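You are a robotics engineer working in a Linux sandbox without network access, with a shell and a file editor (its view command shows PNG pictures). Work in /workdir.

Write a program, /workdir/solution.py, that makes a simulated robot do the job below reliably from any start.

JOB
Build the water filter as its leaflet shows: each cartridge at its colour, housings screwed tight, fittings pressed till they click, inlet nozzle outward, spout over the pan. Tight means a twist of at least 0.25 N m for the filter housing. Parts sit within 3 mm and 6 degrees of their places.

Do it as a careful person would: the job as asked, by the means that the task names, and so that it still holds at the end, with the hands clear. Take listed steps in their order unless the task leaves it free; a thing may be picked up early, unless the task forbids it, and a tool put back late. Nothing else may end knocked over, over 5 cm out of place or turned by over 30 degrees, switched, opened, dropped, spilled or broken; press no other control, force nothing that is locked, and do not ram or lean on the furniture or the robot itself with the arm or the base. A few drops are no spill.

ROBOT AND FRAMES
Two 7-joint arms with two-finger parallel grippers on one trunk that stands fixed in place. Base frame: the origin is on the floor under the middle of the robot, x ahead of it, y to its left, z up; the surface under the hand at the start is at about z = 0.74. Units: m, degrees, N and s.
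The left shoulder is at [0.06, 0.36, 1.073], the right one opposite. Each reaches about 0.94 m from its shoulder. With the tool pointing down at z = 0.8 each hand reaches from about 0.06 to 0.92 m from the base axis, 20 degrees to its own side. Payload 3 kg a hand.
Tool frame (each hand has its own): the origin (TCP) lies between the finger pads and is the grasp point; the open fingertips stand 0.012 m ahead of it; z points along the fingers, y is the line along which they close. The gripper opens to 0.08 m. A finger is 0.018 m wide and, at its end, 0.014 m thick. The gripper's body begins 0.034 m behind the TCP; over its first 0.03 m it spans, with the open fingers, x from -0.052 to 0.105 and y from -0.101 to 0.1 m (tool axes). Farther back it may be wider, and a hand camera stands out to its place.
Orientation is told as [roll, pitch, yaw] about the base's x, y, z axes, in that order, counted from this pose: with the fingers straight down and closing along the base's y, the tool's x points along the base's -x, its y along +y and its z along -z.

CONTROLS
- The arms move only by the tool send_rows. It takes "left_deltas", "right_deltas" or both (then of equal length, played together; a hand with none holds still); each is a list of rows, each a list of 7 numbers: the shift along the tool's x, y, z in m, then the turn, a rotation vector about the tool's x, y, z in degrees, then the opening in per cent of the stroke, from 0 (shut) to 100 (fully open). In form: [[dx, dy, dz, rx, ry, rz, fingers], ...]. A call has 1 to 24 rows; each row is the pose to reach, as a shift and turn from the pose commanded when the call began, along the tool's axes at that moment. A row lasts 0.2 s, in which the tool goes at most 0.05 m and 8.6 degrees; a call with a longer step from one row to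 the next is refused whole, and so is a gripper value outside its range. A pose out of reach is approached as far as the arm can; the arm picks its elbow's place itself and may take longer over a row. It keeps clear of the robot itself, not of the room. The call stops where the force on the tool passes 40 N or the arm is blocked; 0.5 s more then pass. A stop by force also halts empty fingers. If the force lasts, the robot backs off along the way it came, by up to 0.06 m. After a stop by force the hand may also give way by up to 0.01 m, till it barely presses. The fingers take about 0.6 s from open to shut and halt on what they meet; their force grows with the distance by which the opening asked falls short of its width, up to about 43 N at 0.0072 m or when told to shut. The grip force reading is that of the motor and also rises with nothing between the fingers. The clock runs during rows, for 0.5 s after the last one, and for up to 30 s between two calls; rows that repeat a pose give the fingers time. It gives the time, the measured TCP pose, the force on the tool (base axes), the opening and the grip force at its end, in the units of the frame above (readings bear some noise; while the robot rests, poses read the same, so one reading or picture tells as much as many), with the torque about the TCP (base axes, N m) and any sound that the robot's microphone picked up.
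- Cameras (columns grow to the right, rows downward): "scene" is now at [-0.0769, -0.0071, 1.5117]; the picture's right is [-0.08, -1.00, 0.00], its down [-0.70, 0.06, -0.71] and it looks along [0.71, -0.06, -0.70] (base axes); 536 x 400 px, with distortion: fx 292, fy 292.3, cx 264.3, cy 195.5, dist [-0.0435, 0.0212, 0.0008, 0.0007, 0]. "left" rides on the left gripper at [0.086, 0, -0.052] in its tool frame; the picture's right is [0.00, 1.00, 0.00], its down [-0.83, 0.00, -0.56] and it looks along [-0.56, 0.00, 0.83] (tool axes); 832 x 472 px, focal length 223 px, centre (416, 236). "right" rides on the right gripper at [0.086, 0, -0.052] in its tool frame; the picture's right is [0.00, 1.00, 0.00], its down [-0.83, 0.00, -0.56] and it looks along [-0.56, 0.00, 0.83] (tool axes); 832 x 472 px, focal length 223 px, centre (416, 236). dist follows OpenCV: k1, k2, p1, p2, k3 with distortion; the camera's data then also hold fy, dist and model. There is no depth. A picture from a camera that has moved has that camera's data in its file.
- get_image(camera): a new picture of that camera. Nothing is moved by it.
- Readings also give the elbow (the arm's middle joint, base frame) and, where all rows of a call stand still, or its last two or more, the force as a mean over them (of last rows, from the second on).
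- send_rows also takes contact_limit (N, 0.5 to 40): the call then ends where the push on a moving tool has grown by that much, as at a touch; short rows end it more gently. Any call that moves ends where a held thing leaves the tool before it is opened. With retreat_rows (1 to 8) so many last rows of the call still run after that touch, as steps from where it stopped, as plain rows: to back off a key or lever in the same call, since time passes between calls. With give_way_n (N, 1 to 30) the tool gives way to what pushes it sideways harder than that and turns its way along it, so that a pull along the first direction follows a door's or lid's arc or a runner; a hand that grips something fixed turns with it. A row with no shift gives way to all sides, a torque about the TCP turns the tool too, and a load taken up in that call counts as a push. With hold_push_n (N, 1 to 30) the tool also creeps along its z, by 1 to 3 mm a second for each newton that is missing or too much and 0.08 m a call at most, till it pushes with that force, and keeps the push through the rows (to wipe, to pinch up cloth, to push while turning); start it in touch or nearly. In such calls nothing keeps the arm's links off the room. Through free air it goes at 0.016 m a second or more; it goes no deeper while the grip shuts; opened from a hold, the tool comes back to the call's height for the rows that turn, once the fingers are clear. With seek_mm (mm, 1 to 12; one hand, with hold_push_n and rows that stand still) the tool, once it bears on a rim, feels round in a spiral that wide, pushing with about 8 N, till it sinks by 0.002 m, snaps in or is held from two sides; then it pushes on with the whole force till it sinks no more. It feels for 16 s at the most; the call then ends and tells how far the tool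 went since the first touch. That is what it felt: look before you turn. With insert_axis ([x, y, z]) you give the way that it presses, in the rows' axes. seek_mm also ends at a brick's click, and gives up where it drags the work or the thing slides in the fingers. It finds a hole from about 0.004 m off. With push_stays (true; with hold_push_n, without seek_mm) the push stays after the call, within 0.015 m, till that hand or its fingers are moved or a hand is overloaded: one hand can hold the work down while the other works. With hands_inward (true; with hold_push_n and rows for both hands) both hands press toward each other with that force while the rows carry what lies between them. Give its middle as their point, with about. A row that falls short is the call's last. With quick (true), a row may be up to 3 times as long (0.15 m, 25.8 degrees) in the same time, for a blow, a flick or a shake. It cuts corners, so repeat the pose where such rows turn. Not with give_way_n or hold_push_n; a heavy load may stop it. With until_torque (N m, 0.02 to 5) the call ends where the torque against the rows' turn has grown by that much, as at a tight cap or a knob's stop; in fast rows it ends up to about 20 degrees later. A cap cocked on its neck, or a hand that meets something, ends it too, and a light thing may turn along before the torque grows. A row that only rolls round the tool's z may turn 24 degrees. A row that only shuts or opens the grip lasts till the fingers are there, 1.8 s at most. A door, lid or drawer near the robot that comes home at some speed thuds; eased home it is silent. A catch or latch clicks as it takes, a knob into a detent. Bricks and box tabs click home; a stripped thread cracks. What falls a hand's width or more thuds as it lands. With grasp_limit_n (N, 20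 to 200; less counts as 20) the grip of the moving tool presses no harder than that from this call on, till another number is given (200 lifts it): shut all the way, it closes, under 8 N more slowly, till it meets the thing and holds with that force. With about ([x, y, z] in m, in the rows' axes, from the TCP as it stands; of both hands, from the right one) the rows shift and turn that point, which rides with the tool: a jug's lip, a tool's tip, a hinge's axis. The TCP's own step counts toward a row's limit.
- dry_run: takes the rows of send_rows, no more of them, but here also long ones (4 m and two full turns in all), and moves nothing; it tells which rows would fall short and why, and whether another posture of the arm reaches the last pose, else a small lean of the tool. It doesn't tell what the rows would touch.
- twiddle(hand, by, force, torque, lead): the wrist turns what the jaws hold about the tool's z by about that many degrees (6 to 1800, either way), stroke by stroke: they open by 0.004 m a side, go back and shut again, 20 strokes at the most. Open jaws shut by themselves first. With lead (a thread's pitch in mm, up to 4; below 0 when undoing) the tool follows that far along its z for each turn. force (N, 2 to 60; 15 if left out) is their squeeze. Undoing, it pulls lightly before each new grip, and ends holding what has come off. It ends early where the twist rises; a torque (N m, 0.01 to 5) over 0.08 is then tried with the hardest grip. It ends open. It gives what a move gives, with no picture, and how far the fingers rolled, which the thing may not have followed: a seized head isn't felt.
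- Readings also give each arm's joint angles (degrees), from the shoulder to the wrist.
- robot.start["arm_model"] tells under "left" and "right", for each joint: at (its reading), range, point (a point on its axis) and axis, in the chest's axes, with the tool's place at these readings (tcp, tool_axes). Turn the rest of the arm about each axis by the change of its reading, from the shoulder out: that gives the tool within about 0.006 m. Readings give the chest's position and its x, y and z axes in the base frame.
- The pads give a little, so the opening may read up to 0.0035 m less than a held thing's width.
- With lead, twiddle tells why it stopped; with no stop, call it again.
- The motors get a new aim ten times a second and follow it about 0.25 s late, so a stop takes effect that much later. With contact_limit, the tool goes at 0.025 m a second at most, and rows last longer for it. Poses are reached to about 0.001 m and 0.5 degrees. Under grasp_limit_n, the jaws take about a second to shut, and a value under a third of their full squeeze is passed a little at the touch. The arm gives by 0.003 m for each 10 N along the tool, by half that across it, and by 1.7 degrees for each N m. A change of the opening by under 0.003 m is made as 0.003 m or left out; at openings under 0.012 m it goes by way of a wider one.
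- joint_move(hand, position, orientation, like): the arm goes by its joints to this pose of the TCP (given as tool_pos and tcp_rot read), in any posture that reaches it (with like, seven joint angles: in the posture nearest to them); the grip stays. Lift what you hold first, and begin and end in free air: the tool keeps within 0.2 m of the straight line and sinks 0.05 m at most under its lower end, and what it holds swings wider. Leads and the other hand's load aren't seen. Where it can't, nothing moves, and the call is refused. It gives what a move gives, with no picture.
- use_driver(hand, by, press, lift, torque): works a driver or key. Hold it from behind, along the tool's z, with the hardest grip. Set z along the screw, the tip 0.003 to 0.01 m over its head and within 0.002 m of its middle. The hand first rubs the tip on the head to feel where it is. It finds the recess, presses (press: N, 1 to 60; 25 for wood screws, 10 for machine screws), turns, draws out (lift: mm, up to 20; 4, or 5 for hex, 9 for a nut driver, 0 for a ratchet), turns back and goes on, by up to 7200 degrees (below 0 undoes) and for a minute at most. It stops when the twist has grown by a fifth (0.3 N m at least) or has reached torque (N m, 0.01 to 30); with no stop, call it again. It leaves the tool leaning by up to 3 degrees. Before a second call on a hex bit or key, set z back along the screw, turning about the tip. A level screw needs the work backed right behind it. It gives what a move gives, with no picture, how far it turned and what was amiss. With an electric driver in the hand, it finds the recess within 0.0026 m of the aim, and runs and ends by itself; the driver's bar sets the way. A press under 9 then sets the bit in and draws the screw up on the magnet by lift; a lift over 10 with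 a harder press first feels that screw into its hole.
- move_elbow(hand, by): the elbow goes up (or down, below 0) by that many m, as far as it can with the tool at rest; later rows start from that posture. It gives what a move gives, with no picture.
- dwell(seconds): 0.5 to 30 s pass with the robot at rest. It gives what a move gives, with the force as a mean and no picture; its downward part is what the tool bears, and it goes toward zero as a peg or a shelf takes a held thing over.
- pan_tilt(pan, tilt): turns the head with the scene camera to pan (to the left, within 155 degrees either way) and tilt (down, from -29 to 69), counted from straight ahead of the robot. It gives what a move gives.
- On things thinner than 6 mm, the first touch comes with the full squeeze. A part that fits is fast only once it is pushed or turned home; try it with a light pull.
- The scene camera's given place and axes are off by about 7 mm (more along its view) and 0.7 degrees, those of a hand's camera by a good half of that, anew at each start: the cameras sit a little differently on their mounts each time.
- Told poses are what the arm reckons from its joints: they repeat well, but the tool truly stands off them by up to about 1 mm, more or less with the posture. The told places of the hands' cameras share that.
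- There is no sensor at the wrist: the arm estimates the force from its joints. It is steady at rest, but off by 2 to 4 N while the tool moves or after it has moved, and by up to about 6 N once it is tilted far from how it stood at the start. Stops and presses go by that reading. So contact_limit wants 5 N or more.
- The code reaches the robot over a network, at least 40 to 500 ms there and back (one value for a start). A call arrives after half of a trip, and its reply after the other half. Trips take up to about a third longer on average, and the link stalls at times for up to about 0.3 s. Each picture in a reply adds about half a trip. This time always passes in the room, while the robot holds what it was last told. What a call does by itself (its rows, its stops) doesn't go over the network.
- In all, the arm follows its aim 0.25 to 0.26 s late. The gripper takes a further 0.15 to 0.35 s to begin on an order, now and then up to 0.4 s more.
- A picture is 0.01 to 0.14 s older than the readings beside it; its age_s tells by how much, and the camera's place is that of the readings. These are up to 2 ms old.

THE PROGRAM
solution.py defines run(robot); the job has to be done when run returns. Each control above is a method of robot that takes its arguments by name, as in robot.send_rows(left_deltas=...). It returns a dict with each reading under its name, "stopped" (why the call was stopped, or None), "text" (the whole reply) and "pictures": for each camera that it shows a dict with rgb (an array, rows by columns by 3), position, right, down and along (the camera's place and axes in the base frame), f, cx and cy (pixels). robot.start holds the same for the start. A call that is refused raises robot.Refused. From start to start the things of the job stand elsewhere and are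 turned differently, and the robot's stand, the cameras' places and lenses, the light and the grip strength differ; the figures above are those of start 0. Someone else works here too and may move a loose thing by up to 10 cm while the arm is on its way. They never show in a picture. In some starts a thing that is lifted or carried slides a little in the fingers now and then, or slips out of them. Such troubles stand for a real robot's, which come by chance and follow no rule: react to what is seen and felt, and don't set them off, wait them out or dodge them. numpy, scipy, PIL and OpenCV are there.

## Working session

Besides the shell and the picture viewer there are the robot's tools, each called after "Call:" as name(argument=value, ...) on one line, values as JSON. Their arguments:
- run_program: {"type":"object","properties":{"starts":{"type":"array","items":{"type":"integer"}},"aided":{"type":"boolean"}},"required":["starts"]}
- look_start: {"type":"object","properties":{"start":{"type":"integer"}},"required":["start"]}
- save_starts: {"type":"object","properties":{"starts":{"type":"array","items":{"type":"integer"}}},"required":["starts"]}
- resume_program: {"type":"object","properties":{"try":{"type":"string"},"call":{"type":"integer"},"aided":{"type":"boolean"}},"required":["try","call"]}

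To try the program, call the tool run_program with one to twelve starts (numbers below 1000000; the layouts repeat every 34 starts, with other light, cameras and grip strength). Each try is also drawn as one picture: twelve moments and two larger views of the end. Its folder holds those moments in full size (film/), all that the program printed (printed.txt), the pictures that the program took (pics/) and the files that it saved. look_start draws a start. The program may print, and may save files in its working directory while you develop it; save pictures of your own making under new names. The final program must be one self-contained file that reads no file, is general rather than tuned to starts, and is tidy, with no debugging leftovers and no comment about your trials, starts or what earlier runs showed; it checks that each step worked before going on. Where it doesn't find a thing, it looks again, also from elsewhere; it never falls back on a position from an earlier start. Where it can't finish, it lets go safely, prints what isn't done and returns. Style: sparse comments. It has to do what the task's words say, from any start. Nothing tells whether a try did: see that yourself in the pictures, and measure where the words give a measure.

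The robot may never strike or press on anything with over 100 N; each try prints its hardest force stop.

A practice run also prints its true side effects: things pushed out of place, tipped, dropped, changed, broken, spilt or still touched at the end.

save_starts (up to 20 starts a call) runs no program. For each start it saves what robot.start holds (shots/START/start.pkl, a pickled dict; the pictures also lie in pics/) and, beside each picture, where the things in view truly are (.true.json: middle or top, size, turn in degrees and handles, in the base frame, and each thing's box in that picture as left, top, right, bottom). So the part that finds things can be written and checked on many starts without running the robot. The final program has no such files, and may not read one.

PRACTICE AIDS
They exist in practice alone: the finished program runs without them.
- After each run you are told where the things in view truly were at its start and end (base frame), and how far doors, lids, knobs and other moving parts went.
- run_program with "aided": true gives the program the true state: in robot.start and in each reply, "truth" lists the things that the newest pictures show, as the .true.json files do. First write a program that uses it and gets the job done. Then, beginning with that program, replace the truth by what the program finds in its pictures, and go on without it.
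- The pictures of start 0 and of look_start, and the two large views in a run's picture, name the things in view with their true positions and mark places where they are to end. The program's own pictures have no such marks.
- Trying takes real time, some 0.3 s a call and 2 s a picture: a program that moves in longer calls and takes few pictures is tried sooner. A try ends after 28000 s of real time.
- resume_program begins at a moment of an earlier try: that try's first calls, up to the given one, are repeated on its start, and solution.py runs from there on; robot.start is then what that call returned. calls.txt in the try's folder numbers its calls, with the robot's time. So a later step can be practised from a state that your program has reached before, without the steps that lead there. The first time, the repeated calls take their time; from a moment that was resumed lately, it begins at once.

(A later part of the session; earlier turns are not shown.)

```bash
cd /workdir && cat src/c_vision.py
```

```text
# Seeing. Colours are told by warmth, greenness and brightness, as logarithms: their means, then their spreads.

TINTS = {'table': (0.5, -0.02, 4.2, 0.14, 0.025, 0.4), 'board': (0.54, 0.06, 4.7, 0.09, 0.025, 0.45),
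         'pale': (-0.01, 0, 5.1, 0.035, 0.015, 0.3), 'grey': (-0.03, 0, 4.3, 0.05, 0.02, 0.4),
         'white': (0.12, 0, 5.0, 0.08, 0.02, 0.35), 'black': (0.15, 0.003, 3.55, 0.19, 0.03, 0.32),
         'blue': (-0.72, 0.08, 4.3, 0.2, 0.05, 0.5), 'red': (1.25, -0.37, 4.0, 0.22, 0.07, 0.5),
         'orange': (1.1, -0.02, 4.3, 0.16, 0.05, 0.45), 'brass': (1.45, 0.36, 4.1, 0.3, 0.07, 0.7),
         'shade': (0.3, 0.015, 4.6, 0.08, 0.02, 0.3), 'metal': (0.1, 0, 4.8, 0.13, 0.03, 0.55), 'clear': (-0.08, 0.02, 4.2, 0.2, 0.04, 0.5)}
NEAR = 0.13
COLOUR = {name: k for k, name in enumerate([*TINTS, 'any'])}


def likelihood(tints, colour):
    warm, green, bright, *spreads = TINTS[colour]
    across = tints[..., 1] - tints[..., 0] * (green / warm)
    misses = (tints[..., 0] - warm, across, tints[..., 2] - bright)
    return (1 + sum((miss / s) ** 2 for miss, s in zip(misses, spreads)) / 5) ** -4 / float(np.prod(spreads))


def sample(image, pixels):
    flat = pixels.reshape(len(pixels), -1, 2).astype(np.float32)
    return cv2.remap(image, flat, None, cv2.INTER_LINEAR, borderMode=cv2.BORDER_REPLICATE).reshape(*pixels.shape[:-1], 3)


class View:
    """A picture of a hand camera."""

    def __init__(self, arm, picture):
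        self.arm, self.rgb, self.tool, self.gap = arm, picture['rgb'], arm.told, arm.gap
        self.lens = np.array([[picture['f'], 0, picture['cx'] - 0.5], [0, picture['f'], picture['cy'] - 0.5], [0, 0, 1]])
        self.size = np.array(self.rgb.shape[1::-1])

    @property
    def pose(self):
        return self.arm.anchor @ self.tool @ self.arm.mount

    def pixels(self, points):
        """Where points in the camera's own frame show."""
        return (points @ self.lens.T)[..., :2] / np.maximum(points[..., 2:], 1e-3)

    def project(self, points):
        return self.pixels(apply(inverse(self.pose), points))

    def hand(self):
        return moved(self.arm.anchor @ self.tool, fingers(self.gap) + [PALM[1], PALM_IN_VIEW])

    def bounds(self, corners):
        """The pixel bounds of a box, as (left, top), (right, bottom)."""
        q = apply(inverse(self.pose), corners)
        front, back = q[q[:, 2] > 0.005], q[q[:, 2] <= 0.005]
        if not len(front):
            return np.zeros((2, 2), int)
        cut = front[:, None] + (back - front[:, None]) * (front[:, None, 2:] - 0.005) / (front[:, None, 2:] - back[:, 2:])
        pixels = self.pixels(np.vstack([front, cut.reshape(-1, 3)]))
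        return np.clip([pixels.min(0), pixels.max(0) + 2], 0, self.size).astype(int)

    def render(self, solids, lo, hi):
        """Depth and colour of the solids between two pixels."""
        pose = self.pose
        grid = np.dstack(np.broadcast_arrays(np.arange(lo[0], hi[0]), np.arange(lo[1], hi[1])[:, None], 1))
        rays = grid @ (pose[:3, :3] @ np.linalg.inv(self.lens)).T
        depth, colour = np.full(grid.shape[:2], 9.0), np.full(grid.shape[:2], COLOUR['any'])
        for solid in solids:
            a, b = np.clip(self.bounds(solid.corners()), lo, hi) - lo
            if (b > a).all():
                area = np.s_[a[1]:b[1], a[0]:b[0]]
                hit = solid.cast(place(pose), rays[area])
                colour[area][hit < depth[area]] = COLOUR[solid.colour]
                depth[area] = np.minimum(depth[area], hit)
        return depth, colour


class Window:
    """Part of a view, set against what is known to be there."""

    def __init__(self, view, known, centre=None, radius=0.0):
        self.view, self.pose = view, view.pose
        self.lo, self.hi = np.zeros(2, int), view.size
        if centre is not None:
            self.lo, self.hi = view.bounds(Solid(shift(centre), [radius] * 3, '').corners())
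        self.empty = (self.hi - self.lo < 4).any()
        if self.empty:
            return
        self.smooth = cv2.GaussianBlur(view.rgb[self.lo[1]:self.hi[1], self.lo[0]:self.hi[0]].astype(np.float32), (0, 0), 0.7)
        self.depth, self.behind = view.render(known + view.hand(), self.lo, self.hi)
        self.free = ndimage.minimum_filter(self.depth, 3) + 0.003
        self.free[[0, -1]] = self.free[:, [0, -1]] = 0
        self.maps = {}

    def tints(self):
        r, g, b = np.moveaxis(np.log(self.smooth * self.view.arm.balance.astype(np.float32) + 6), -1, 0)
        return np.dstack([r - b, g - (r + b) / 2, (r + g + b) / 3])

    def evidence(self, colour):
        """From -1 to 1: how much better the colour explains each pixel than the known things do."""
        if not self.maps:
            tints = self.tints()
            each = np.array([likelihood(tints, name) for name in TINTS])
            each = np.concatenate([each, 3 * each.mean(0)[None]])
            known = ndimage.maximum_filter(np.take_along_axis(each, self.behind[None], 0)[0], 1)
            self.maps = {'tints': tints, 'known': known + 0.03 * each[-1]}
        if colour not in self.maps:
            chance = likelihood(self.maps['tints'], colour)
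            if colour in ('white', 'metal'):
                chance += 0.4 * likelihood(self.maps['tints'], 'shade')
            self.maps[colour] = np.clip(np.log(chance / self.maps['known']) / 1.5, {'metal': -0.4, 'white': -0.7}.get(colour, -1), 1)
        return self.maps[colour]

    def index(self, pixels):
        inside = np.clip(pixels - self.lo + 0.5, 0, self.hi - self.lo - 1).astype(np.int32)
        return inside[..., 1] * self.depth.shape[1] + inside[..., 0]

    def shows(self, points):
        q = apply(inverse(self.pose), points)
        return (q[..., 2] > 0.02) & (q[..., 2] < self.free.take(self.index(self.view.pixels(q))))

    def agreement(self, kind, poses):
        """For each pose of a part: the evidence summed over its pixels, and how many pixels those are."""
        relative = (inverse(self.pose) @ poses).astype(np.float32)
        eye = place(inverse(relative)).astype(np.float32)
        q = apply(relative, kind.points)
        index = self.index(self.view.pixels(q))
        area = np.maximum(eye @ kind.areas.T - (kind.areas * kind.points).sum(1), 0) * self.view.lens[0, 0] ** 2
        area *= kind.open_to[(eye @ DIRECTIONS.T).argmax(1)] * (q[..., 2] > 0.02) * (q[..., 2] < self.free.take(index))
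        area /= np.maximum(q[..., 2], 0.02) ** 3
        total = sum((self.evidence(c).take(index[:, kind.colours == c]) * area[:, kind.colours == c]).sum(1)
                    for c in np.unique(kind.colours))
        return total, area.sum(1)

    def edges(self, solids, relative, reach):
        """Visible outline points of the solids, their normals in the picture, and the offset and strength of the edge there.

        Offsets count in pixels, or in larger units where a point is very near; the normals are shortened to match.
        """
        eye = place(inverse(relative))
        step = max(0.001, norm(eye - np.mean([place(s.pose) for s in solids], 0)) / 110)
        points, along = (np.vstack(x) for x in zip(*[s.outline(eye, step) for s in solids]))
        keep = self.shows(apply(self.pose @ relative, points))
        points, along = points[keep], along[keep]
        keep = (cast(solids, eye, points - eye, 1e-4) > 0.999) & (distance(solids, points) > -1e-4)
        beside = np.cross(unit(points - eye), along) * 4e-4
        left, right = (cast(solids, eye, points + s * beside - eye) for s in (-1, 1))
        keep &= np.abs(np.minimum(left, 9) + np.minimum(right, 9) - 2) * norm(points - eye) > 2e-4
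        points, along = points[keep], along[keep]
        if not len(points):
            return points, np.zeros((0, 2)), np.zeros(0), np.zeros(0)
        pixels = self.view.pixels(apply(relative, points))
        tangent = unit(self.view.pixels(apply(relative, points + along * 1e-4)) - pixels)
        normal, scale = tangent[:, ::-1] * (-1, 1), np.clip(NEAR / apply(relative, points)[:, 2:], 1, 4)
        steps = np.arange(-reach - 0.75, reach + 0.8, 0.25)
        line = (pixels - self.lo)[:, None] + (normal * scale)[:, None] * steps[:, None]
        profile = sum(sample(self.smooth, line + tangent[:, None] * t) for t in (-1, 0, 1)) / 3
        slope = norm(profile[:, 4:] - profile[:, :-4])
        peaks = slope[:, 1:-1] * (slope[:, 1:-1] >= np.maximum(slope[:, 2:], slope[:, :-2]))
        k, rows = (peaks * np.exp(-(steps[3:-3] / reach) ** 2 / 2)).argmax(1), np.arange(len(points))
        a, b, c = (slope[rows, k + i] for i in range(3))
        offset = steps[k + 3] + np.clip((c - a) / (8 * (2 * b - a - c) + 1e-6), -0.2, 0.2)
        contrast = peaks[rows, k] / np.clip(profile.mean((1, 2)) / 110, 0.5, 1)
        return points, normal / scale, offset, np.clip((contrast - 3) / 15, 0, 1)


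def align(pairs, relative, spread, reaches):
    """The numbers x, of about that spread, that lay outlines on edges, and the share of each outline that has an edge.

    Each pair is a window and some solids; relative(x) gives their poses in the cameras' frames.
    """
    x, spread = np.zeros(len(spread)), np.array(spread)
    for reach in reaches:
        poses = relative(x * spread)
        slopes = np.array([relative((x + 1e-3 * e) * spread) - poses for e in np.eye(len(x))]) / 1e-3
        rows = []
        for k, (window, solids) in enumerate(pairs):
            points, normal, offset, strength = window.edges(solids, poses[k], reach)
            q, dq = apply(poses[k], points), apply(slopes[:, k], points)
            flow = (dq[..., :2] - dq[..., 2:] * q[:, :2] / q[:, 2:]) / q[:, 2:] * window.view.lens[0, 0]
            rows.append(((flow * normal).sum(2).T, offset, strength))
        J, offset, strength = (np.concatenate(column) for column in zip(*rows))
        step = np.zeros(len(x))
        for _ in range(6):
            weight = 0.4 * strength / (1 + ((offset - J @ step) * 3 / reach) ** 2)
            step = np.linalg.solve(J.T @ (J * weight[:, None]) + np.eye(len(x)), J.T @ (weight * offset) - x)
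        x += step
    return x * spread, np.minimum(2 * strength, 1) * np.exp(-((offset - J @ step) / 0.8) ** 2)


def orientations(n):
    """Random turns: mostly as a part stands or lies, some quite free."""
    tilt = RANDOM.choice([0, 90, 180], n, p=[0.35, 0.6, 0.05]) + RANDOM.normal(0, 1, n) * RANDOM.choice([1, 12, 45], n)
    roll = RANDOM.choice([0, 90, 180, 270], n) + RANDOM.normal(0, 1, n) * RANDOM.choice([1, 15], n)
    return turn(Z, RANDOM.uniform(0, 360, n)) @ turn(Y, tilt) @ turn(Z, roll)


def mismatch(kind, a, b):
    """How far apart two poses of a part are: in m, and in degrees of a turn that shows."""
    R = (inverse(a) @ b)[..., :3, :3]
    tilt = angle(R[..., 2], Z)
    if kind.ends:
        tilt = np.minimum(tilt, 180 - tilt)
    twist = angle(R[..., 0], X) if kind.turns else 0
    return norm(place(a) - place(b)), np.maximum(tilt, np.minimum(twist, 180 - twist) if kind.turns == 2 else twist)


class Sighting:
    """A pose of a part, with how well its colours fill its shape and what share of its outline lies on edges."""

    def __init__(self, search, pose, matches):
        total, self.seen = search.agreement(pose[None])[:, 0]
        self.pose, self.merit, self.matches, self.lead = pose, search.merit(pose[None])[0], matches, 1
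        self.fill, self.edges = total / (self.seen + 0.05), matches.sum() / (len(matches) + 5)
        self.quality = (self.edges + min(self.fill, 0.4) / 4) * (self.merit > -0.15) * (self.seen > 0.3 * len(search.windows))


class Search:
    """Looks for one kind of part near one place, in several views."""

    def __init__(self, kind, views, known, centre, reach, loose=True):
        self.kind, radius = kind, reach + kind.radius
        windows = [w for w in (Window(view, known, centre, radius) for view in views) if not w.empty]
        shares = np.array([w.shows(centre + DIRECTIONS[::4] * kind.radius * 0.6).mean() for w in windows])
        scales = np.array([w.view.lens[0, 0] / max(0.06, apply(inverse(w.pose), centre)[2]) for w in windows])
        chosen = [k for k in np.argsort(-shares * scales)[:7] if shares[k] > 0.1]
        self.windows, self.sizes = [windows[k] for k in chosen], norm(kind.areas).sum() / 4 * scales[chosen] ** 2
        self.supports = [s for s in known if s.distance(centre) < radius] + ROOM[:1] if loose else []
        self.probes = kind.cloud.points[::len(kind.cloud.points) // 80 + 1]

    def agreement(self, poses):
        return sum(np.array(w.agreement(self.kind, poses)) / size for w, size in zip(self.windows, self.sizes))

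    def merit(self, poses):
        merit = self.agreement(poses)[0] / len(self.windows)
        if self.supports:
            gap = distance(self.supports, apply(poses, self.probes)).min(1)
            merit -= 40 * np.maximum(abs(gap - 0.0005) - 0.002, 0)
        return merit

    def climb(self, poses, size, doubt=lambda poses: 0):
        """Better poses by trial and error, the best first."""
        merit = self.merit(poses) - doubt(poses)
        for keep, scale in ((48, 1), (32, 0.7), (20, 0.5), (12, 0.4), (8, 0.3), (6, 0.2), (6, 0.12), (6, 0.08)):
            best = np.argsort(-merit)[:keep]
            poses, merit = poses[best], merit[best]
            n = max(10, min(60, 300 // len(best)))
            parents = np.repeat(poses, n, 0)
            steps = RANDOM.normal(0, size * scale, (len(parents), 6)) * (RANDOM.random((len(parents), 6)) < 0.55)
            pivots = apply(parents, self.kind.points[RANDOM.integers(len(self.kind.points), size=(len(parents), 1))])[:, 0]
            trials = shift(steps[:, :3]) @ about(pivots, spin(steps[:, 3:] * 1.5 / self.kind.radius)) @ parents
            merits = (self.merit(trials) - doubt(trials)).reshape(-1, n)
            best, better = merits.argmax(1) + np.arange(len(poses)) * n, merits.max(1) > merit
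            poses[better], merit[better] = trials[best[better]], merits.max(1)[better]
        return poses[np.argsort(-merit)]

    def refine(self, pose, spread=(0.003,) * 3 + (0.15,) * 3, axes=SAME, reaches=(3, 2.5, 2, 1.5, 1.5), pivot=SAME):
        """Fit the outline; the spread of the pose counts along the given axes, at the pivot. Each view may be a little off."""
        cameras = inverse(np.array([w.pose for w in self.windows]))
        posed = lambda x: nudge(pose @ pivot, (x[:6].reshape(2, 3) @ axes[:3, :3].T).ravel()) @ inverse(pivot)
        play = [0.0004 if len(cameras) > 1 else 1e-6] * 3 * len(cameras)
        x, matches = align([(w, self.kind.seen) for w in self.windows],
                           lambda x: cameras @ shift(x[6:].reshape(-1, 3)) @ posed(x), [*spread, *play], reaches)
        return Sighting(self, posed(x), matches)

    def rivals(self, pose):
        """The same part in the same place, but the other way round."""
        flips = [turn(axis, 180) for axis in (X, Y, Z)[:3 if self.kind.turns == 1 else 2 if self.kind.turns else 1]]
        poses = [pose @ flip for flip in flips * (not self.kind.ends) + [turn(Z, 90)] * (self.kind.turns == 2)]
        rounds = [end @ turn(Z, np.arange(0, 360, 10)) for end in (pose, pose @ flips[0])] * (self.kind is ELBOW)
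        return poses + [turned[self.merit(turned).argmax()] for turned in rounds]

    def settled(self, pose):
        """The nearest pose in which the part stands or lies flat on what is under it."""
        pose = self.kind.levelled(pose)
        drop = cast(self.supports, apply(pose, self.probes) + Z * 0.01, -Z).min() - 0.01
        return shift(0, 0, -np.clip(drop, -0.01, 0.01)) @ pose

    def at_home(self, pose, home):
        """The fit with the part on its stand, turned about as in that pose. The spout sags toward its arch there."""
        pose = frame(self.kind.levelled(pose)[:3, :3], place(home))
        if self.kind is not SPOUT:
            return self.refine(pose, (0.002, 0.002, 2e-5, 3e-4, 3e-4, 0.1), reaches=(4, 3, 2.5, 2, 1.5, 1.5))
        pivot = shift(0, 0, 0.016 - SPOUT.middle)
        starts = pose @ turn(Z, np.arange(-32, 33, 8)) @ pivot @ turn(Y, -2.2) @ inverse(pivot)
        fits = [self.refine(start, (6e-4, 6e-4, 2e-5, 0.012, 0.012, 0.1), reaches=(4, 3, 2, 1.5), pivot=pivot) for start in starts]
        return max(fits, key=lambda found: found.edges + found.fill / 4 - 0.002 * mismatch(SPOUT, pose, found.pose)[1])

    def rested(self, found):
        """The fit with the part set down on its stand or on what is under it, if that looks about as good."""
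        flat = self.kind.levelled(found.pose)
        askew = mismatch(self.kind, flat, found.pose)[1]
        for home in self.kind.homes:
            if askew < 20 and abs(flat[2, 2]) > 0.9 and norm(place(flat) - place(home)) < 0.02 * (self.kind.turns or 0.2):
                other = self.at_home(flat, home)
                if other.edges > found.edges - 0.15:
                    return other
        alone = sum(s.distance(apply(found.pose, self.probes)).min() < 0.003 for s in self.supports) < 2
        sight = np.mean([unit(place(flat) - place(window.pose)) for window in self.windows], 0)
        sight = np.r_[sight[:2] / max(-sight[2], 0.5), -1]
        for pose, level in [(flat, True)] * int(askew < 20) + [(found.pose, False)]:
            drop = cast(self.supports, apply(pose, self.kind.cloud.points) + Z * 0.004, -Z).min() - 0.004
            if -0.0035 < drop < (0.008 if level else 0.0035):
                spread = (0.003, 0.003, 2e-5, *[3e-4 if level else 0.02] * 2, 0.1)
                fits = [self.refine(shift(way * drop) @ pose, spread, reaches=(2.5, 2, 1.5)) for way in [-Z, sight][:1 + (drop > 0.002)]]
                other = max(fits, key=lambda fit: fit.edges)
                if other.edges > found.edges - (0.2 if alone else 0.12 if askew < 5 or not level else 0.03):
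                    return other
        return found

    def scores(self, found, given=(), trust=0.0):
        most = max(len(f.matches) for f in found) + 5
        return [f.merit + 1.5 * (f.matches - 0.3).sum() / most + self.kind.upright * (f.pose[2, 2] > 0.7) +
                sum((0.08 + trust) * (askew < 25) - 6 * min(off, 0.02) for off, askew in (mismatch(self.kind, pose, f.pose) for pose in given))
                for f in found]

    def best(self, starts, given=(), trust=0.0):
        """The best fit from the given poses, which have that head start, and from many rough ones; with its lead over other ways of lying."""
        if not self.windows:
            return None
        picks = list(given)
        for pose in self.climb(starts, min(0.006, self.kind.radius / 4)) if len(starts) else ():
            if all(np.any(np.array(mismatch(self.kind, pose, other)) > (0.003, 15)) for other in picks):
                picks.append(pose)
        found = [self.refine(pose) for pose in picks[:len(given) + 3]]
        leader = lambda: found[np.argmax(self.scores(found, given, trust))]
        if leader().edges < 0.22:
            return leader()
        found.append(self.refine(self.settled(leader().pose)))
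        for rival in self.rivals(leader().pose):
            found += [self.refine(pose) for pose in (rival, self.climb(rival[None], 0.003)[0])]
        if leader().edges < 0.5:
            found.append(self.refine(self.climb(leader().pose @ spin(RANDOM.normal(0, 0.3, (300, 3))), 0.003)[0]))
        for step in (X, -X, Y, -Y) if leader().edges < 0.65 else ():
            found.append(self.refine(self.settled(leader().pose @ shift(step * min(0.003, self.kind.radius / 10)))))
        best, scores = leader(), self.scores(found, given, trust)
        others = [score for score, f in zip(scores, found) if mismatch(self.kind, best.pose, f.pose)[1] > 30]
        best.lead = max(scores) - max(others + [max(scores) - 1])
        return best

    def around(self, seed):
        """Rough poses that put some point of the key colour at the seed."""
        points = self.kind.points[self.kind.colours == self.kind.key]
        n = 1500 if self.kind.radius < 0.03 else 3000
        points = points[RANDOM.integers(len(points), size=(n, 2))].mean(1)
        return shift(seed + RANDOM.normal(0, 0.002, (n, 3))) @ orientations(n) @ shift(-points)


def hot_spots(windows, colour, grid, count):
    """Places on a grid where most views show an unexplained colour."""
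    total, seen = np.zeros((2, *grid.shape[:3]), np.float32)
    for window in windows:
        q = apply(inverse(window.pose).astype(np.float32), grid)
        index = window.index(window.view.pixels(q))
        shown = (q[..., 2] > 0.02) & (q[..., 2] < window.free.take(index))
        total += shown * window.evidence(colour).take(index)
        seen += shown
    heat = ndimage.gaussian_filter(np.maximum(total / (seen + 1) - 0.2, 0), 1)
    peaks = (heat == ndimage.maximum_filter(heat, 7)) & (heat > 0.015)
    return grid[peaks][np.argsort(-heat[peaks])[:count]]


def lattice(xs, ys, zs, step):
    axes = [np.arange(lo, hi + 1e-6, step) for lo, hi in (xs, ys, zs)]
    return np.stack(np.meshgrid(*axes, indexing='ij'), -1).astype(np.float32)


def find_base(views):
    """Where the filter's base stands, roughly, by matching its plan with the views laid flat; and how well it matches."""
    ground = lattice((0.25, 1.05), (-0.6, 0.6), (0.782, 0.782), 0.002)[:, :, 0]
    total, count = 0, 1e-3
    for view in views:
        window, points = Window(view, []), apply(view.arm.anchor, ground)
        shown = window.shows(points)[..., None]
        total, count = total + shown * sample(window.tints(), view.project(points)), count + shown
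    flat = (np.where(count > 0.5, total / count, TINTS['table'][:3]) * (1, 1, 0.4)).astype(np.float32)
    solids, found = BOARD[:1] + SLAB[1:] + SOCKETS + MOUNTS + LABELS, []
    above = lattice((-0.09, 0.09), (-0.2, 0.2), (1, 1), 0.002)[:, :, 0]
    for yaw in range(-20, 21, 2):
        top = np.argmin([s.moved(turn(Z, yaw)).cast(above, -Z) for s in solids], 0)
        plan = np.array([TINTS[s.colour][:3] for s in solids])[top] * (1, 1, 0.4)
        _, match, _, (column, row) = cv2.minMaxLoc(cv2.matchTemplate(flat, plan.astype(np.float32), cv2.TM_CCOEFF_NORMED))
        found.append((shift(*(ground[row, column] - above[0, 0])[:2], 0) @ turn(Z, yaw), match))
    return max(found, key=lambda f: f[1])


def calibrate(arm, views):
    """Set the camera's mount, its colour balance and the arm's anchor from views of the finger pads and of the base.

    It gives the share of their outlines that lie on edges.
    """
    still = copy.copy(views[0])
    still.hand, still.rgb = list, np.mean([view.rgb for view in views], 0)
    grip = Kind('pads', pads(still.gap))
    rest = still.tool @ shift(0, 0, grip.middle)
    found = arm.anchor @ rest
    still.rgb *= 34 / np.percentile(Window(still, [], place(found), grip.radius).smooth, 1, axis=(0, 1))
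    search = Search(grip, [still], [], place(found), 0.02, loose=False)
    for size in (0.005, 0.002, 0.0007):
        trials = found @ shift(RANDOM.normal(0, size, (1500, 3)))
        found = trials[search.merit(trials).argmax()]
    mount = arm.mount = shift(0, 0, grip.middle) @ inverse(found) @ still.pose

    base = find_base(views)[0]
    arm.anchor = inverse(base)
    pairs = [(Window(still, []), grip.solids)] * 4 + [(Window(v, SLAB + MOUNTS), SOCKETS + LABELS) for v in views]
    tools = inverse(np.array([window.view.tool for window, _ in pairs]))
    mounted = lambda x: shift(x[:3]) @ spin(x[3:6]) @ mount
    stood = lambda x: base @ shift(x[6:9]) @ spin(Z * x[9])
    things = lambda x: np.array([rest] * 4 + [stood(x) @ shift(play) for play in x[10:].reshape(-1, 3)])
    spread = [0.002] * 3 + [0.012] * 3 + [0.005] * 3 + [0.02] + [0.0002] * 3 * len(views)
    x, edges = align(pairs, lambda x: inverse(mounted(x)) @ tools @ things(x), spread, (6, 5, 4, 3, 3, 2, 2, 1.5, 1.5))
    arm.mount, arm.anchor, arm.datum = mounted(x), inverse(stood(x)), inverse(stood(x))

    bare = lattice((-0.035, -0.012), (-0.07, 0.15), (0.785, 0.785), 0.005).reshape(-1, 3)
    pale = np.vstack([sample(w.smooth, w.view.project(bare))[w.shows(bare)] for w, _ in pairs[4:]])
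    arm.balance = 1 / np.median(pale / pale.mean(1, keepdims=True), 0)
    return edges.mean()
```

```bash
cd /workdir && cat src/d_arm.py src/e_bench.py
```

```text
# The arms.

DOWN = frame(np.diag([-1.0, 1.0, -1.0]))
EASY = np.radians([0, 20, 0, 100, 0, 60, -45])
REST = np.array([0.3, 0.36, 1.15])
PALM_CLOUD = Cloud(PALM, 0.01)
PALM_CORNERS = PALM_CLOUD.points[np.unique((PALM_CLOUD.points @ DIRECTIONS[::4].T).argmax(0))]
FINGER_CLOUD = Cloud(fingers(0)[4:], 0.004)


class Trouble(Exception):
    """A step didn't go as it should."""


class Refusal(Trouble):
    """The robot wouldn't take a call."""


def hand_clearance(poses, gaps, obstacles, cap=0.02):
    """Room round the hand at each pose; its body counts as 2 mm thicker than it is."""
    room = PALM_CLOUD.clearance(poses, obstacles, cap + 0.002) - 0.002
    free = room > min(cap, 0) - 0.002
    out = np.broadcast_to(shift(np.multiply.outer(gaps, Y / 2)), poses.shape)[free]
    sides = np.array([poses[free] @ out, poses[free] @ turn(Z, 180) @ out])
    room[free] = np.minimum(room[free], FINGER_CLOUD.clearance(sides, obstacles, cap).reshape(2, -1).min(0))
    return room


class Arm:
    """One arm. Its anchor turns the poses it tells into the frame of the filter's base, and its datum is that anchor as calibrated.

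    Its mount is the camera's pose on the tool.
    """

    def __init__(self, robot, side):
        self.robot, self.side, self.sign = robot, side, 1 if side == 'left' else -1
        model, picture = robot.start['arm_model'][side], robot.start['pictures'][side]
        chest = frame(np.array(robot.start['chest axes']).T, robot.start['chest position'])
        self.zero, self.limits = np.radians(model['at']), np.radians(model['range']).T
        self.limits[0, 3] = np.radians(30)
        self.pivots, self.axes = apply(chest, model['point']), unit(np.array(model['axis']) @ chest[:3, :3].T)
        self.tool = chest @ frame(np.array(model['tool_axes']).T, model['tcp'])
        self.read(robot.start)
        u, _, v = np.linalg.svd(np.c_[picture['right'], picture['down'], picture['along']])
        self.anchor = self.datum = SAME
        self.mount, self.balance = inverse(self.told) @ frame(u @ v, picture['position']), np.ones(3)
        self.aim, self.opening, self.load, self.width, self.clicks = self.told, self.gap, None, 0.0, 0

    @property
    def pose(self):
        return self.anchor @ self.told

    def read(self, reply):
        get = lambda name: np.array(reply[f'{self.side}_{name}'])
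        self.told = frame(Rotation.from_euler('xyz', get('tcp_rot'), degrees=True).as_matrix(), get('tool_pos')) @ DOWN
        self.gap, self.q = float(get('finger_gap')), np.radians(get('joint angles'))
        self.stopped, self.text = reply['stopped'], reply['text']

    def chain(self, q):
        """Tool poses, and each joint's pivot and axis, for rows of joint angles."""
        T, pivots, axes = self.anchor, [], []
        for pivot, axis, change in zip(self.pivots, self.axes, (q - self.zero).T):
            K = np.cross(np.eye(3), axis)
            R = np.eye(3) + np.sin(change)[:, None, None] * K + (1 - np.cos(change))[:, None, None] * (K @ K)
            T = T @ frame(R, pivot - R @ pivot)
            pivots.append(T[:, :3, :3] @ pivot + place(T))
            axes.append(T[:, :3, :3] @ axis)
        return T @ self.tool, np.stack(pivots, 1), np.stack(axes, 1)

    def strain(self, q, easy=EASY):
        """How awkward postures are, and the slope of that."""
        weight = np.array([0.15, 0.1, 0.4, 0.1, 0.1, 0.1, 0.02])
        over = q - np.clip(q, self.limits[0] + 0.45, self.limits[1] - 0.45)
        return (weight * (q - easy) ** 2 + 6 * over ** 2).sum(-1), 2 * weight * (q - easy) + 12 * over

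    def converge(self, goals, q, easy=None):
        """Joint angles for the goals, going on from q and drawn toward an easy posture; NaN where there are none."""
        q, free = np.array(np.broadcast_to(q, (len(goals), 7))), np.ones(7)
        limits = np.minimum(q, self.limits[0] + 0.1), np.maximum(q, self.limits[1] - 0.1)
        for k in range(15 if easy is None else 40):
            tool, pivots, axes = self.chain(q)
            error = np.c_[place(goals) - place(tool), 0.3 * rotvec(goals @ inverse(tool))]
            J = np.concatenate([np.cross(axes, place(tool)[:, None] - pivots), 0.3 * axes], 2) * free[..., None]
            pull = -0.25 * self.strain(q, easy)[1] if k < 30 and easy is not None else 0 * q
            rest = error - (pull[:, None] @ J)[:, 0]
            step = pull + (J @ np.linalg.solve(J.swapaxes(1, 2) @ J + 2e-4 * np.eye(6), rest[..., None]))[..., 0]
            wanted = q + step / np.maximum(1, abs(step).max(1, keepdims=True) / 0.35)
            q = np.clip(wanted, *limits)
            free = q == wanted
        return np.where(norm(error)[:, None] < 0.001, q, np.nan)

    def balls(self, q):
        """Middles and radii of balls that cover the forearm and the wrist."""
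        _, pivots, axes = self.chain(q)
        wrist, (forearm, across, down) = pivots[:, 5], -self.sign * axes[:, 4:].swapaxes(0, 1)
        wrist = wrist + across * ((pivots[:, 6] - wrist) * across).sum(1, keepdims=True)
        head = pivots[:, 6] + down * ((wrist - pivots[:, 6]) * down).sum(1, keepdims=True)
        balls = [(pivots[:, 3], 0.11), *[(head + down * t, 0.047) for t in (-0.04, 0, 0.03)], ((head + wrist) / 2, 0.052),
                 *[(wrist + across * t, 0.054) for t in (-0.015, 0.02, 0.055, 0.085)],
                 *[(wrist - forearm * t + across * side, r) for t, side, r in
                   ((0.05, 0.083, 0.05), (0.1, 0.075, 0.048), (0.15, 0.055, 0.05), (0.2, 0.015, 0.064), (0.25, 0, 0.064), (0.31, 0, 0.07))]]
        return np.stack([middle for middle, _ in balls], 1), np.array([radius for _, radius in balls])

    def link_clearance(self, q, obstacles):
        middles, radii = self.balls(q)
        return (distance(obstacles, middles) - radii).min(1)

    def elbow_room(self, q):
        """How far the hand and the forearm keep from the upright column in which the other arm is parked."""
        middles, radii = self.balls(q)
        middles = np.concatenate([middles, place(self.chain(q)[0] @ shift(0, 0, -0.08))[:, None]], 1)
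        return (norm((middles - apply(self.anchor, REST * (1, -self.sign, 1)))[..., :2]) - np.r_[radii, 0.11]).min(1) - 0.16

    def postures(self, goals, obstacles):
        """The easiest posture for each goal and its cost, which is infinite where there is none."""
        seeds = np.radians([[0, 20, 0, 100, j5, 60, j7] for j5, j7 in ((0, -45), (60, -160), (-60, 70), (60, 70), (-60, -160))])
        best, least, left = np.zeros((len(goals), 7)), np.full(len(goals), np.inf), np.arange(len(goals))
        for elbow in (0, -1, 1):
            easy = EASY + np.eye(7)[2] * elbow
            q = self.converge(np.repeat(goals[left], len(seeds), 0), np.tile(seeds, (len(left), 1)), easy)
            found, q = np.isfinite(q[:, 0]), np.nan_to_num(q)
            room = np.minimum(self.link_clearance(q, obstacles), self.elbow_room(q))
            cost = np.where(found & (room > 0.003), self.strain(q)[0] + np.clip(1 - room / 0.02, 0, 1), np.inf)
            k = cost.reshape(len(left), -1).argmin(1) + np.arange(len(left)) * len(seeds)
            best[left], least[left] = q[k], cost[k]
            left = left[np.isinf(cost[k]) & found.reshape(len(left), -1).any(1)]
            if not len(left):
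                break
        return best, least + self.crossing(goals)

    def spare_reach(self, goals):
        """How much farther the wrist could go than each goal needs at the least."""
        tool, pivots, _ = (x[0] for x in self.chain((self.limits[0] + 0.1)[None]))
        wrist, shoulder = apply(inverse(tool), pivots[5]), apply(inverse(goals), pivots[:1])[:, 0]
        return norm(pivots[5] - pivots[0]) - np.hypot(norm(shoulder[:, :2]) - norm(wrist[:2]), shoulder[:, 2] - wrist[2])

    def crossing(self, goals):
        """The cost of reaching across the chest."""
        x, y, _ = place(inverse(self.anchor) @ goals).T
        return 4 * (np.maximum(-self.sign * y - 0.05, 0) / 0.15 * np.clip((0.62 - x) / 0.2, 0, 1)) ** 2

    def clearance(self, poses, obstacles, cap=0.02):
        room = hand_clearance(poses, max(self.gap, self.opening), obstacles, cap)
        if self.load:
            room = np.minimum(room, self.load.kind.cloud.clearance(poses @ self.load.pose, obstacles, cap))
        return room

    def call(self, control, aim=None, **arguments):
        """Use a control and keep track of the commanded pose, of clicks and of the load; True if the arm got there."""
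        try:
            self.read(getattr(self.robot, control)(**arguments))
        except self.robot.Refused as refusal:
            raise Refusal(f'{control} was refused: {refusal}')
        arrived = not self.stopped and 'out of reach' not in self.text
        self.aim = aim if arrived and aim is not None else self.told
        heard = ' '.join(line for line in self.text.splitlines() if line.startswith('heard'))
        self.clicks += heard.count('snap') + heard.count('click') - heard.count('pop')
        if self.load and ('left the tool' in (self.stopped or '') or self.gap < self.width / 2):
            self.let_go().lose()
            raise Trouble('the part slipped out of the fingers')
        return arrived

    def hold(self, part, pose):
        self.load, self.width, part.pose, part.held = part, self.gap, pose, True

    def let_go(self):
        part, self.load = self.load, None
        part.pose, part.held = self.pose @ part.pose, False
        return part

    def slide(self, goal, step=0.02, **options):
        """Go straight to the goal, by that far a row; True if nothing stopped the arm."""
        start, goal = self.aim, inverse(self.anchor) @ goal
        n = int(max(norm(place(goal) - place(start)) / step, norm(rotvec(goal @ inverse(start))) / 0.1)) + 1
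        for poses in np.array_split(between(start, goal, np.arange(1, n + 1) / n), (n + 23) // 24):
            steps = inverse(self.aim) @ poses
            rows = np.c_[place(steps), np.degrees(rotvec(steps)), np.full(len(steps), min(100, self.opening / 0.0008))]
            if not self.call('send_rows', poses[-1], **{self.side + '_deltas': rows.tolist()}, **options):
                return False
        return True

    def glide(self, goal, obstacles):
        """Go straight to the goal: briskly in free air, and feeling for a touch where room is short."""
        poses = between(self.pose, goal, np.linspace(0, 1, int(norm(place(goal) - place(self.pose)) / 0.004) + 2))
        tight = ndimage.maximum_filter1d(self.clearance(poses, obstacles, 0.006) < 0.005, 3)[1:]
        for k in np.flatnonzero(np.r_[tight[1:] != tight[:-1], True]):
            if not self.slide(poses[k + 1], **({'step': 0.003, 'contact_limit': 9} if tight[k] else {})):
                raise Trouble(f'the arm was stopped on its way: {self.stopped}')

    def lower(self, goal, force):
        """Go down toward the goal, and past it, till the push reaches the force; how far above the goal that is."""
        end = lifted(goal, -0.005 - force * 0.00035)
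        self.slide(end, max(0.0008, norm(place(end) - place(self.anchor @ self.aim)) / 23.5), contact_limit=force)
        return self.pose[2, 3] - goal[2, 3]

    def grip(self, opening):
        self.opening = opening
        self.slide(self.anchor @ self.aim)

    def look(self):
        self.call('dwell', self.aim, seconds=0.5)
        return View(self, self.robot.get_image(camera=self.side)['pictures'][self.side])

    def way_out(self, pose, obstacles):
        """The way up from a pose that has the most room, per unit of height, and how high it stays free."""
        rises = np.arange(0, 0.3, 0.008)
        ways = np.array([Z, Z - X * 0.4, Z - X, Z + Y * 0.5, Z - Y * 0.5, Z - X * 0.7 + Y, Z - X * 0.7 - Y, Z + X * 0.4])
        rooms = []
        for way in ways:
            rooms.append(self.clearance(shift(np.outer(rises, way)) @ pose, obstacles, 0.008))
            if rooms[-1].min() >= min(0.006, rooms[-1][0] - 0.001):
                return way, np.inf
        k = np.argmax([room[1:].min() for room in rooms])
        tight = rooms[k] < min(0.0005, rooms[k][0] - 0.001)
        return ways[k], pose[2, 3] + rises[tight][0] - 0.008 if tight.any() else np.inf

    def route(self, goal, q, obstacles, least):
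        """Poses and postures that lead to the goal through free air, above the least height but no higher than need be.

        The first and the last leg are straight; the joints turn evenly in those between.
        """
        ends, postures = np.array([self.pose, goal]), np.array([self.q, q])
        ways, ceilings = (np.array(x) for x in zip(*[self.way_out(end, obstacles) for end in ends]))
        tight = min(0.008, self.link_clearance(postures, obstacles).min() - 0.005)
        heights = sorted([0, *np.arange(0.8, 1.07, 0.02), 1.1, 1.15], key=lambda height: (height < least, abs(height - least)))
        for back, height in [(0, h) for h in heights] + list(itertools.product((0.1, 0.2, 0.3), (0.96, 1.02, 1.08, 1.15))):
            raised = shift(ways * np.maximum(np.minimum(height, ceilings) - ends[:, 2, 3], 0)[:, None]) @ ends
            over = self.converge(raised, postures)
            if np.isnan(over).any():
                raised = shift(-0.4 * np.maximum(raised[:, 2, 3] - ends[:, 2, 3], 0)[:, None] * X) @ raised
                over = self.converge(raised, postures)
                legs = np.vstack([between(a, b, np.linspace(0.1, 1, 20)) for a, b in zip(ends, raised)])
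                if np.isnan(over).any() or self.clearance(legs, obstacles).min() < 0.004:
                    continue
            drawn = self.converge(shift(-np.clip(raised[:, 0, 3] + 0.2, 0, back)[:, None] * X) @ raised, over)
            stops = np.array([over[0], *drawn[np.isfinite(drawn[:, 0]) & (back > 0)], over[1]])
            path = np.vstack([np.linspace(a, b, int(abs(b - a).max() / 0.025) + 2) for a, b in zip(stops, stops[1:])])
            poses = self.chain(path)[0]
            near = norm(place(poses)[:, None] - place(raised)) + 0.1 * norm(rotvec(poses[:, None] @ inverse(raised)))
            if self.link_clearance(path, obstacles).min() > tight and \
                    (self.clearance(poses, obstacles) >= np.minimum(0.004 + 0.3 * near.min(1), 0.014)).all():
                return raised, stops
        return None, None

    def rise(self, obstacles, height=0.93):
        way, ceiling = self.way_out(self.pose, obstacles)
        if min(height, ceiling) > self.pose[2, 3] + 0.002:
            self.glide(shift(way * (min(height, ceiling) - self.pose[2, 3])) @ self.pose, obstacles)

    def escape(self, obstacles):
        """Rise; where that seems to be barred or is stopped, feel for a way up. Then draw away from the other arm."""
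        with contextlib.suppress(Trouble):
            self.rise(obstacles)
        for way in (Z, unit(Z - self.pose[:3, 2]), unit(Z - X), Z):
            if self.pose[2, 3] < 0.9:
                self.slide(shift(way * min(0.92 - self.pose[2, 3], 0.2)) @ self.pose, 0.005, contact_limit=7)
        if self.elbow_room(self.q[None])[0] < 0.02:
            self.glide(shift(0, 0.12 * self.sign, 0) @ self.pose, obstacles)

    def fly(self, goal, q, obstacles, least=0.0):
        """Go to the place from which a straight leg leads down to the goal; False if there is no way."""
        for height in (least, 0.98, 1.1):
            raised, stops = self.route(goal, q, obstacles, height)
            if raised is None:
                break
            with contextlib.suppress(Refusal):
                self.follow(raised, stops, obstacles)
                return True
        return False

    def follow(self, raised, stops, obstacles):
        if norm(place(raised[0]) - place(self.pose)) > 0.002:
            self.glide(raised[0], obstacles)
        path = [p for a, b in zip(stops, stops[1:]) if abs(b - a).max() > 0.02
                for p in np.linspace(a, b, int(abs(b - a).max() / 1.2) + 2)[1:]] or stops[-1:]
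        for pose, like in zip([*self.chain(np.array(path))[0][:-1], raised[1]], path):
            told = inverse(self.anchor) @ pose
            orientation = Rotation.from_matrix((told @ DOWN)[:3, :3]).as_euler('xyz', degrees=True)
            if not self.call('joint_move', told, hand=self.side, position=place(told).tolist(),
                             orientation=orientation.tolist(), like=np.degrees(like).tolist()):
                raise Trouble(f'the arm was stopped on its way: {self.stopped}')

    def reach(self, goals, costs, obstacles, height=0.0):
        """Go to that height above the cheapest of the goals that the arm can get to; which one that is."""
        ranked = np.argsort(costs)[:min(480, np.isfinite(costs).sum())]
        for order in (ranked[k:k + 60] for k in range(0, len(ranked), 60)):
            q, strain = self.postures(goals[order], obstacles)
            q = self.converge(lifted(goals[order], height), q)
            totals = np.nan_to_num(costs[order] + 0.5 * strain + 0.1 * abs(q - self.q).max(1), nan=np.inf, posinf=np.inf)
            for k in np.argsort(totals)[:min(3, np.isfinite(totals).sum())]:
                goal = lifted(goals[order[k]], height)
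                if self.fly(goal, q[k], obstacles):
                    if norm(place(goal) - place(self.pose)) > 0.002:
                        self.glide(goal, obstacles)
                    return order[k]
        raise Trouble('the place is out of reach')

    def solids(self):
        """The arm, roughly, as an obstacle for the other one."""
        pivots = self.chain(self.q[None])[1][0] * 1e3
        joints = [pivots[0], pivots[3], pivots[5], pivots[6]]
        return moved(self.pose, PALM + fingers(self.gap)) + [rod(a, b, 150, 'any') for a, b in zip(joints, joints[1:])]


# What is on the bench, and finding it.

LARGE = [CARTRIDGES[2], HOUSING, CARTRIDGES[1], CARTRIDGES[0], SPOUT]
SMALL = [RING, COLLAR, PAN, KNOB, LINK, GRID, ELBOW, SIEVE, VALVE, STOPPER]
BENCH = (-0.36, 0.24), (-0.56, 0.6)


class Part:
    """One part: its pose is None while it is missing, and counts from the tool while it is held.

    last is where it went missing, failed the tool poses with which it couldn't be taken, stage how it was last set down,
    trust how sure its way of lying is, studied the views of it from all sides, if it hasn't been touched since, pushes how
    often it was pressed or screwed in its seat, fast whether it was felt or heard to be home, and seat where it is fitted.
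    """

    def __init__(self, kind):
        self.kind, self.failed, self.studied, self.pushes, self.trust = kind, [], [], 0, 0.0
        self.held = self.fast = False
        self.pose = self.last = self.stage = self.seat = None

    def settle(self, found, pose):
        self.pose, self.trust = pose, min(found.lead, 0.3)

    def solids(self):
        return moved(self.pose, self.kind.solids)

    def lose(self):
        self.last, self.pose, self.stage, self.seat, self.studied = self.pose, None, None, None, []


class Bench:
    def __init__(self):
        self.parts = [Part(kind) for kind in LARGE + SMALL for _ in range({HOUSING: 3, RING: 3, LINK: 2}.get(kind, 1))]
        self.vacant = []

    def placed(self, *without):
        return [p for p in self.parts if p.pose is not None and not p.held and p not in without]

    def loose(self, *without):
        return [p for p in self.placed(*without) if not p.seat]

    def known(self, *without):
        return FIXED + [solid for p in self.placed(*without) for solid in p.solids()]

    def unsure(self):
        """Where the tall parts that are missing may be."""
        solids = moved(SPOUT.homes[0], SPOUT.solids) if self.missing(SPOUT) else []
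        for last in (p.last for p in self.missing() if p.kind in LARGE):
            anywhere = block((-380, 240), (-440, 640), (740, 875), 'any')
            solids.append(anywhere if last is None else post(740, 875, 300, 'any', at=place(last)[:2] * 1e3))
        return solids

    def missing(self, kind=None):
        return [p for p in self.parts if p.pose is None and kind in (None, p.kind)]

    def taken(self, point):
        """Whether a point lies in or right at a known part, its hollows included, or where a close look has shown nothing."""
        parts = self.known()[len(FIXED):]
        return distance(ROOM[1:] + self.vacant + [Solid(s.pose, s.half, '', s.is_round) for s in parts], point) < 0.002

    def sweep(self, kind, views, area, tries, least):
        """Look for the missing parts of one kind: on their stands, and wherever their colour shows in the area."""
        grid = lattice(*area, (0.744, 0.79 + min(kind.radius, 0.07)), 0.004)
        for home in kind.homes:
            if self.missing(kind) and not self.taken(apply(home, kind.points[0])):
                search = Search(kind, views, self.known(), place(home), 0.01)
                found = search.best([], [home])
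                if found and found.edges > 0.38 and found.seen > 0.5 and mismatch(kind, home, found.pose)[0] < 0.006:
                    self.missing(kind)[0].settle(found, search.rested(found).pose)
        if not self.missing(kind):
            return
        for spot in hot_spots([Window(view, self.known()) for view in views], kind.key, grid, 40):
            if self.missing(kind) and tries >= 0 and not self.taken(spot):
                search = Search(kind, views, self.known(), spot, kind.radius)
                found = search.best(search.around(spot))
                if not found or found.edges < 0.22:
                    continue
                afloat = kind.cloud.clearance(found.pose, self.known(*self.loose()))[0] > 0.007
                if found.quality > least + 0.2 * afloat and not self.taken(place(found.pose)):
                    self.missing(kind)[0].settle(found, search.rested(found).pose)
                else:
                    tries -= 1

    def take_stock(self, views):
        for kinds, tries, least in ((LARGE, 1, 0.55), (LARGE, 2, 0.48), (SMALL, 2, 0.6), (SMALL, 3, 0.54), (LARGE + SMALL, 6, 0.46)):
            for kind in kinds:
                if self.missing(kind):
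                    self.sweep(kind, views, BENCH, tries, least)
```

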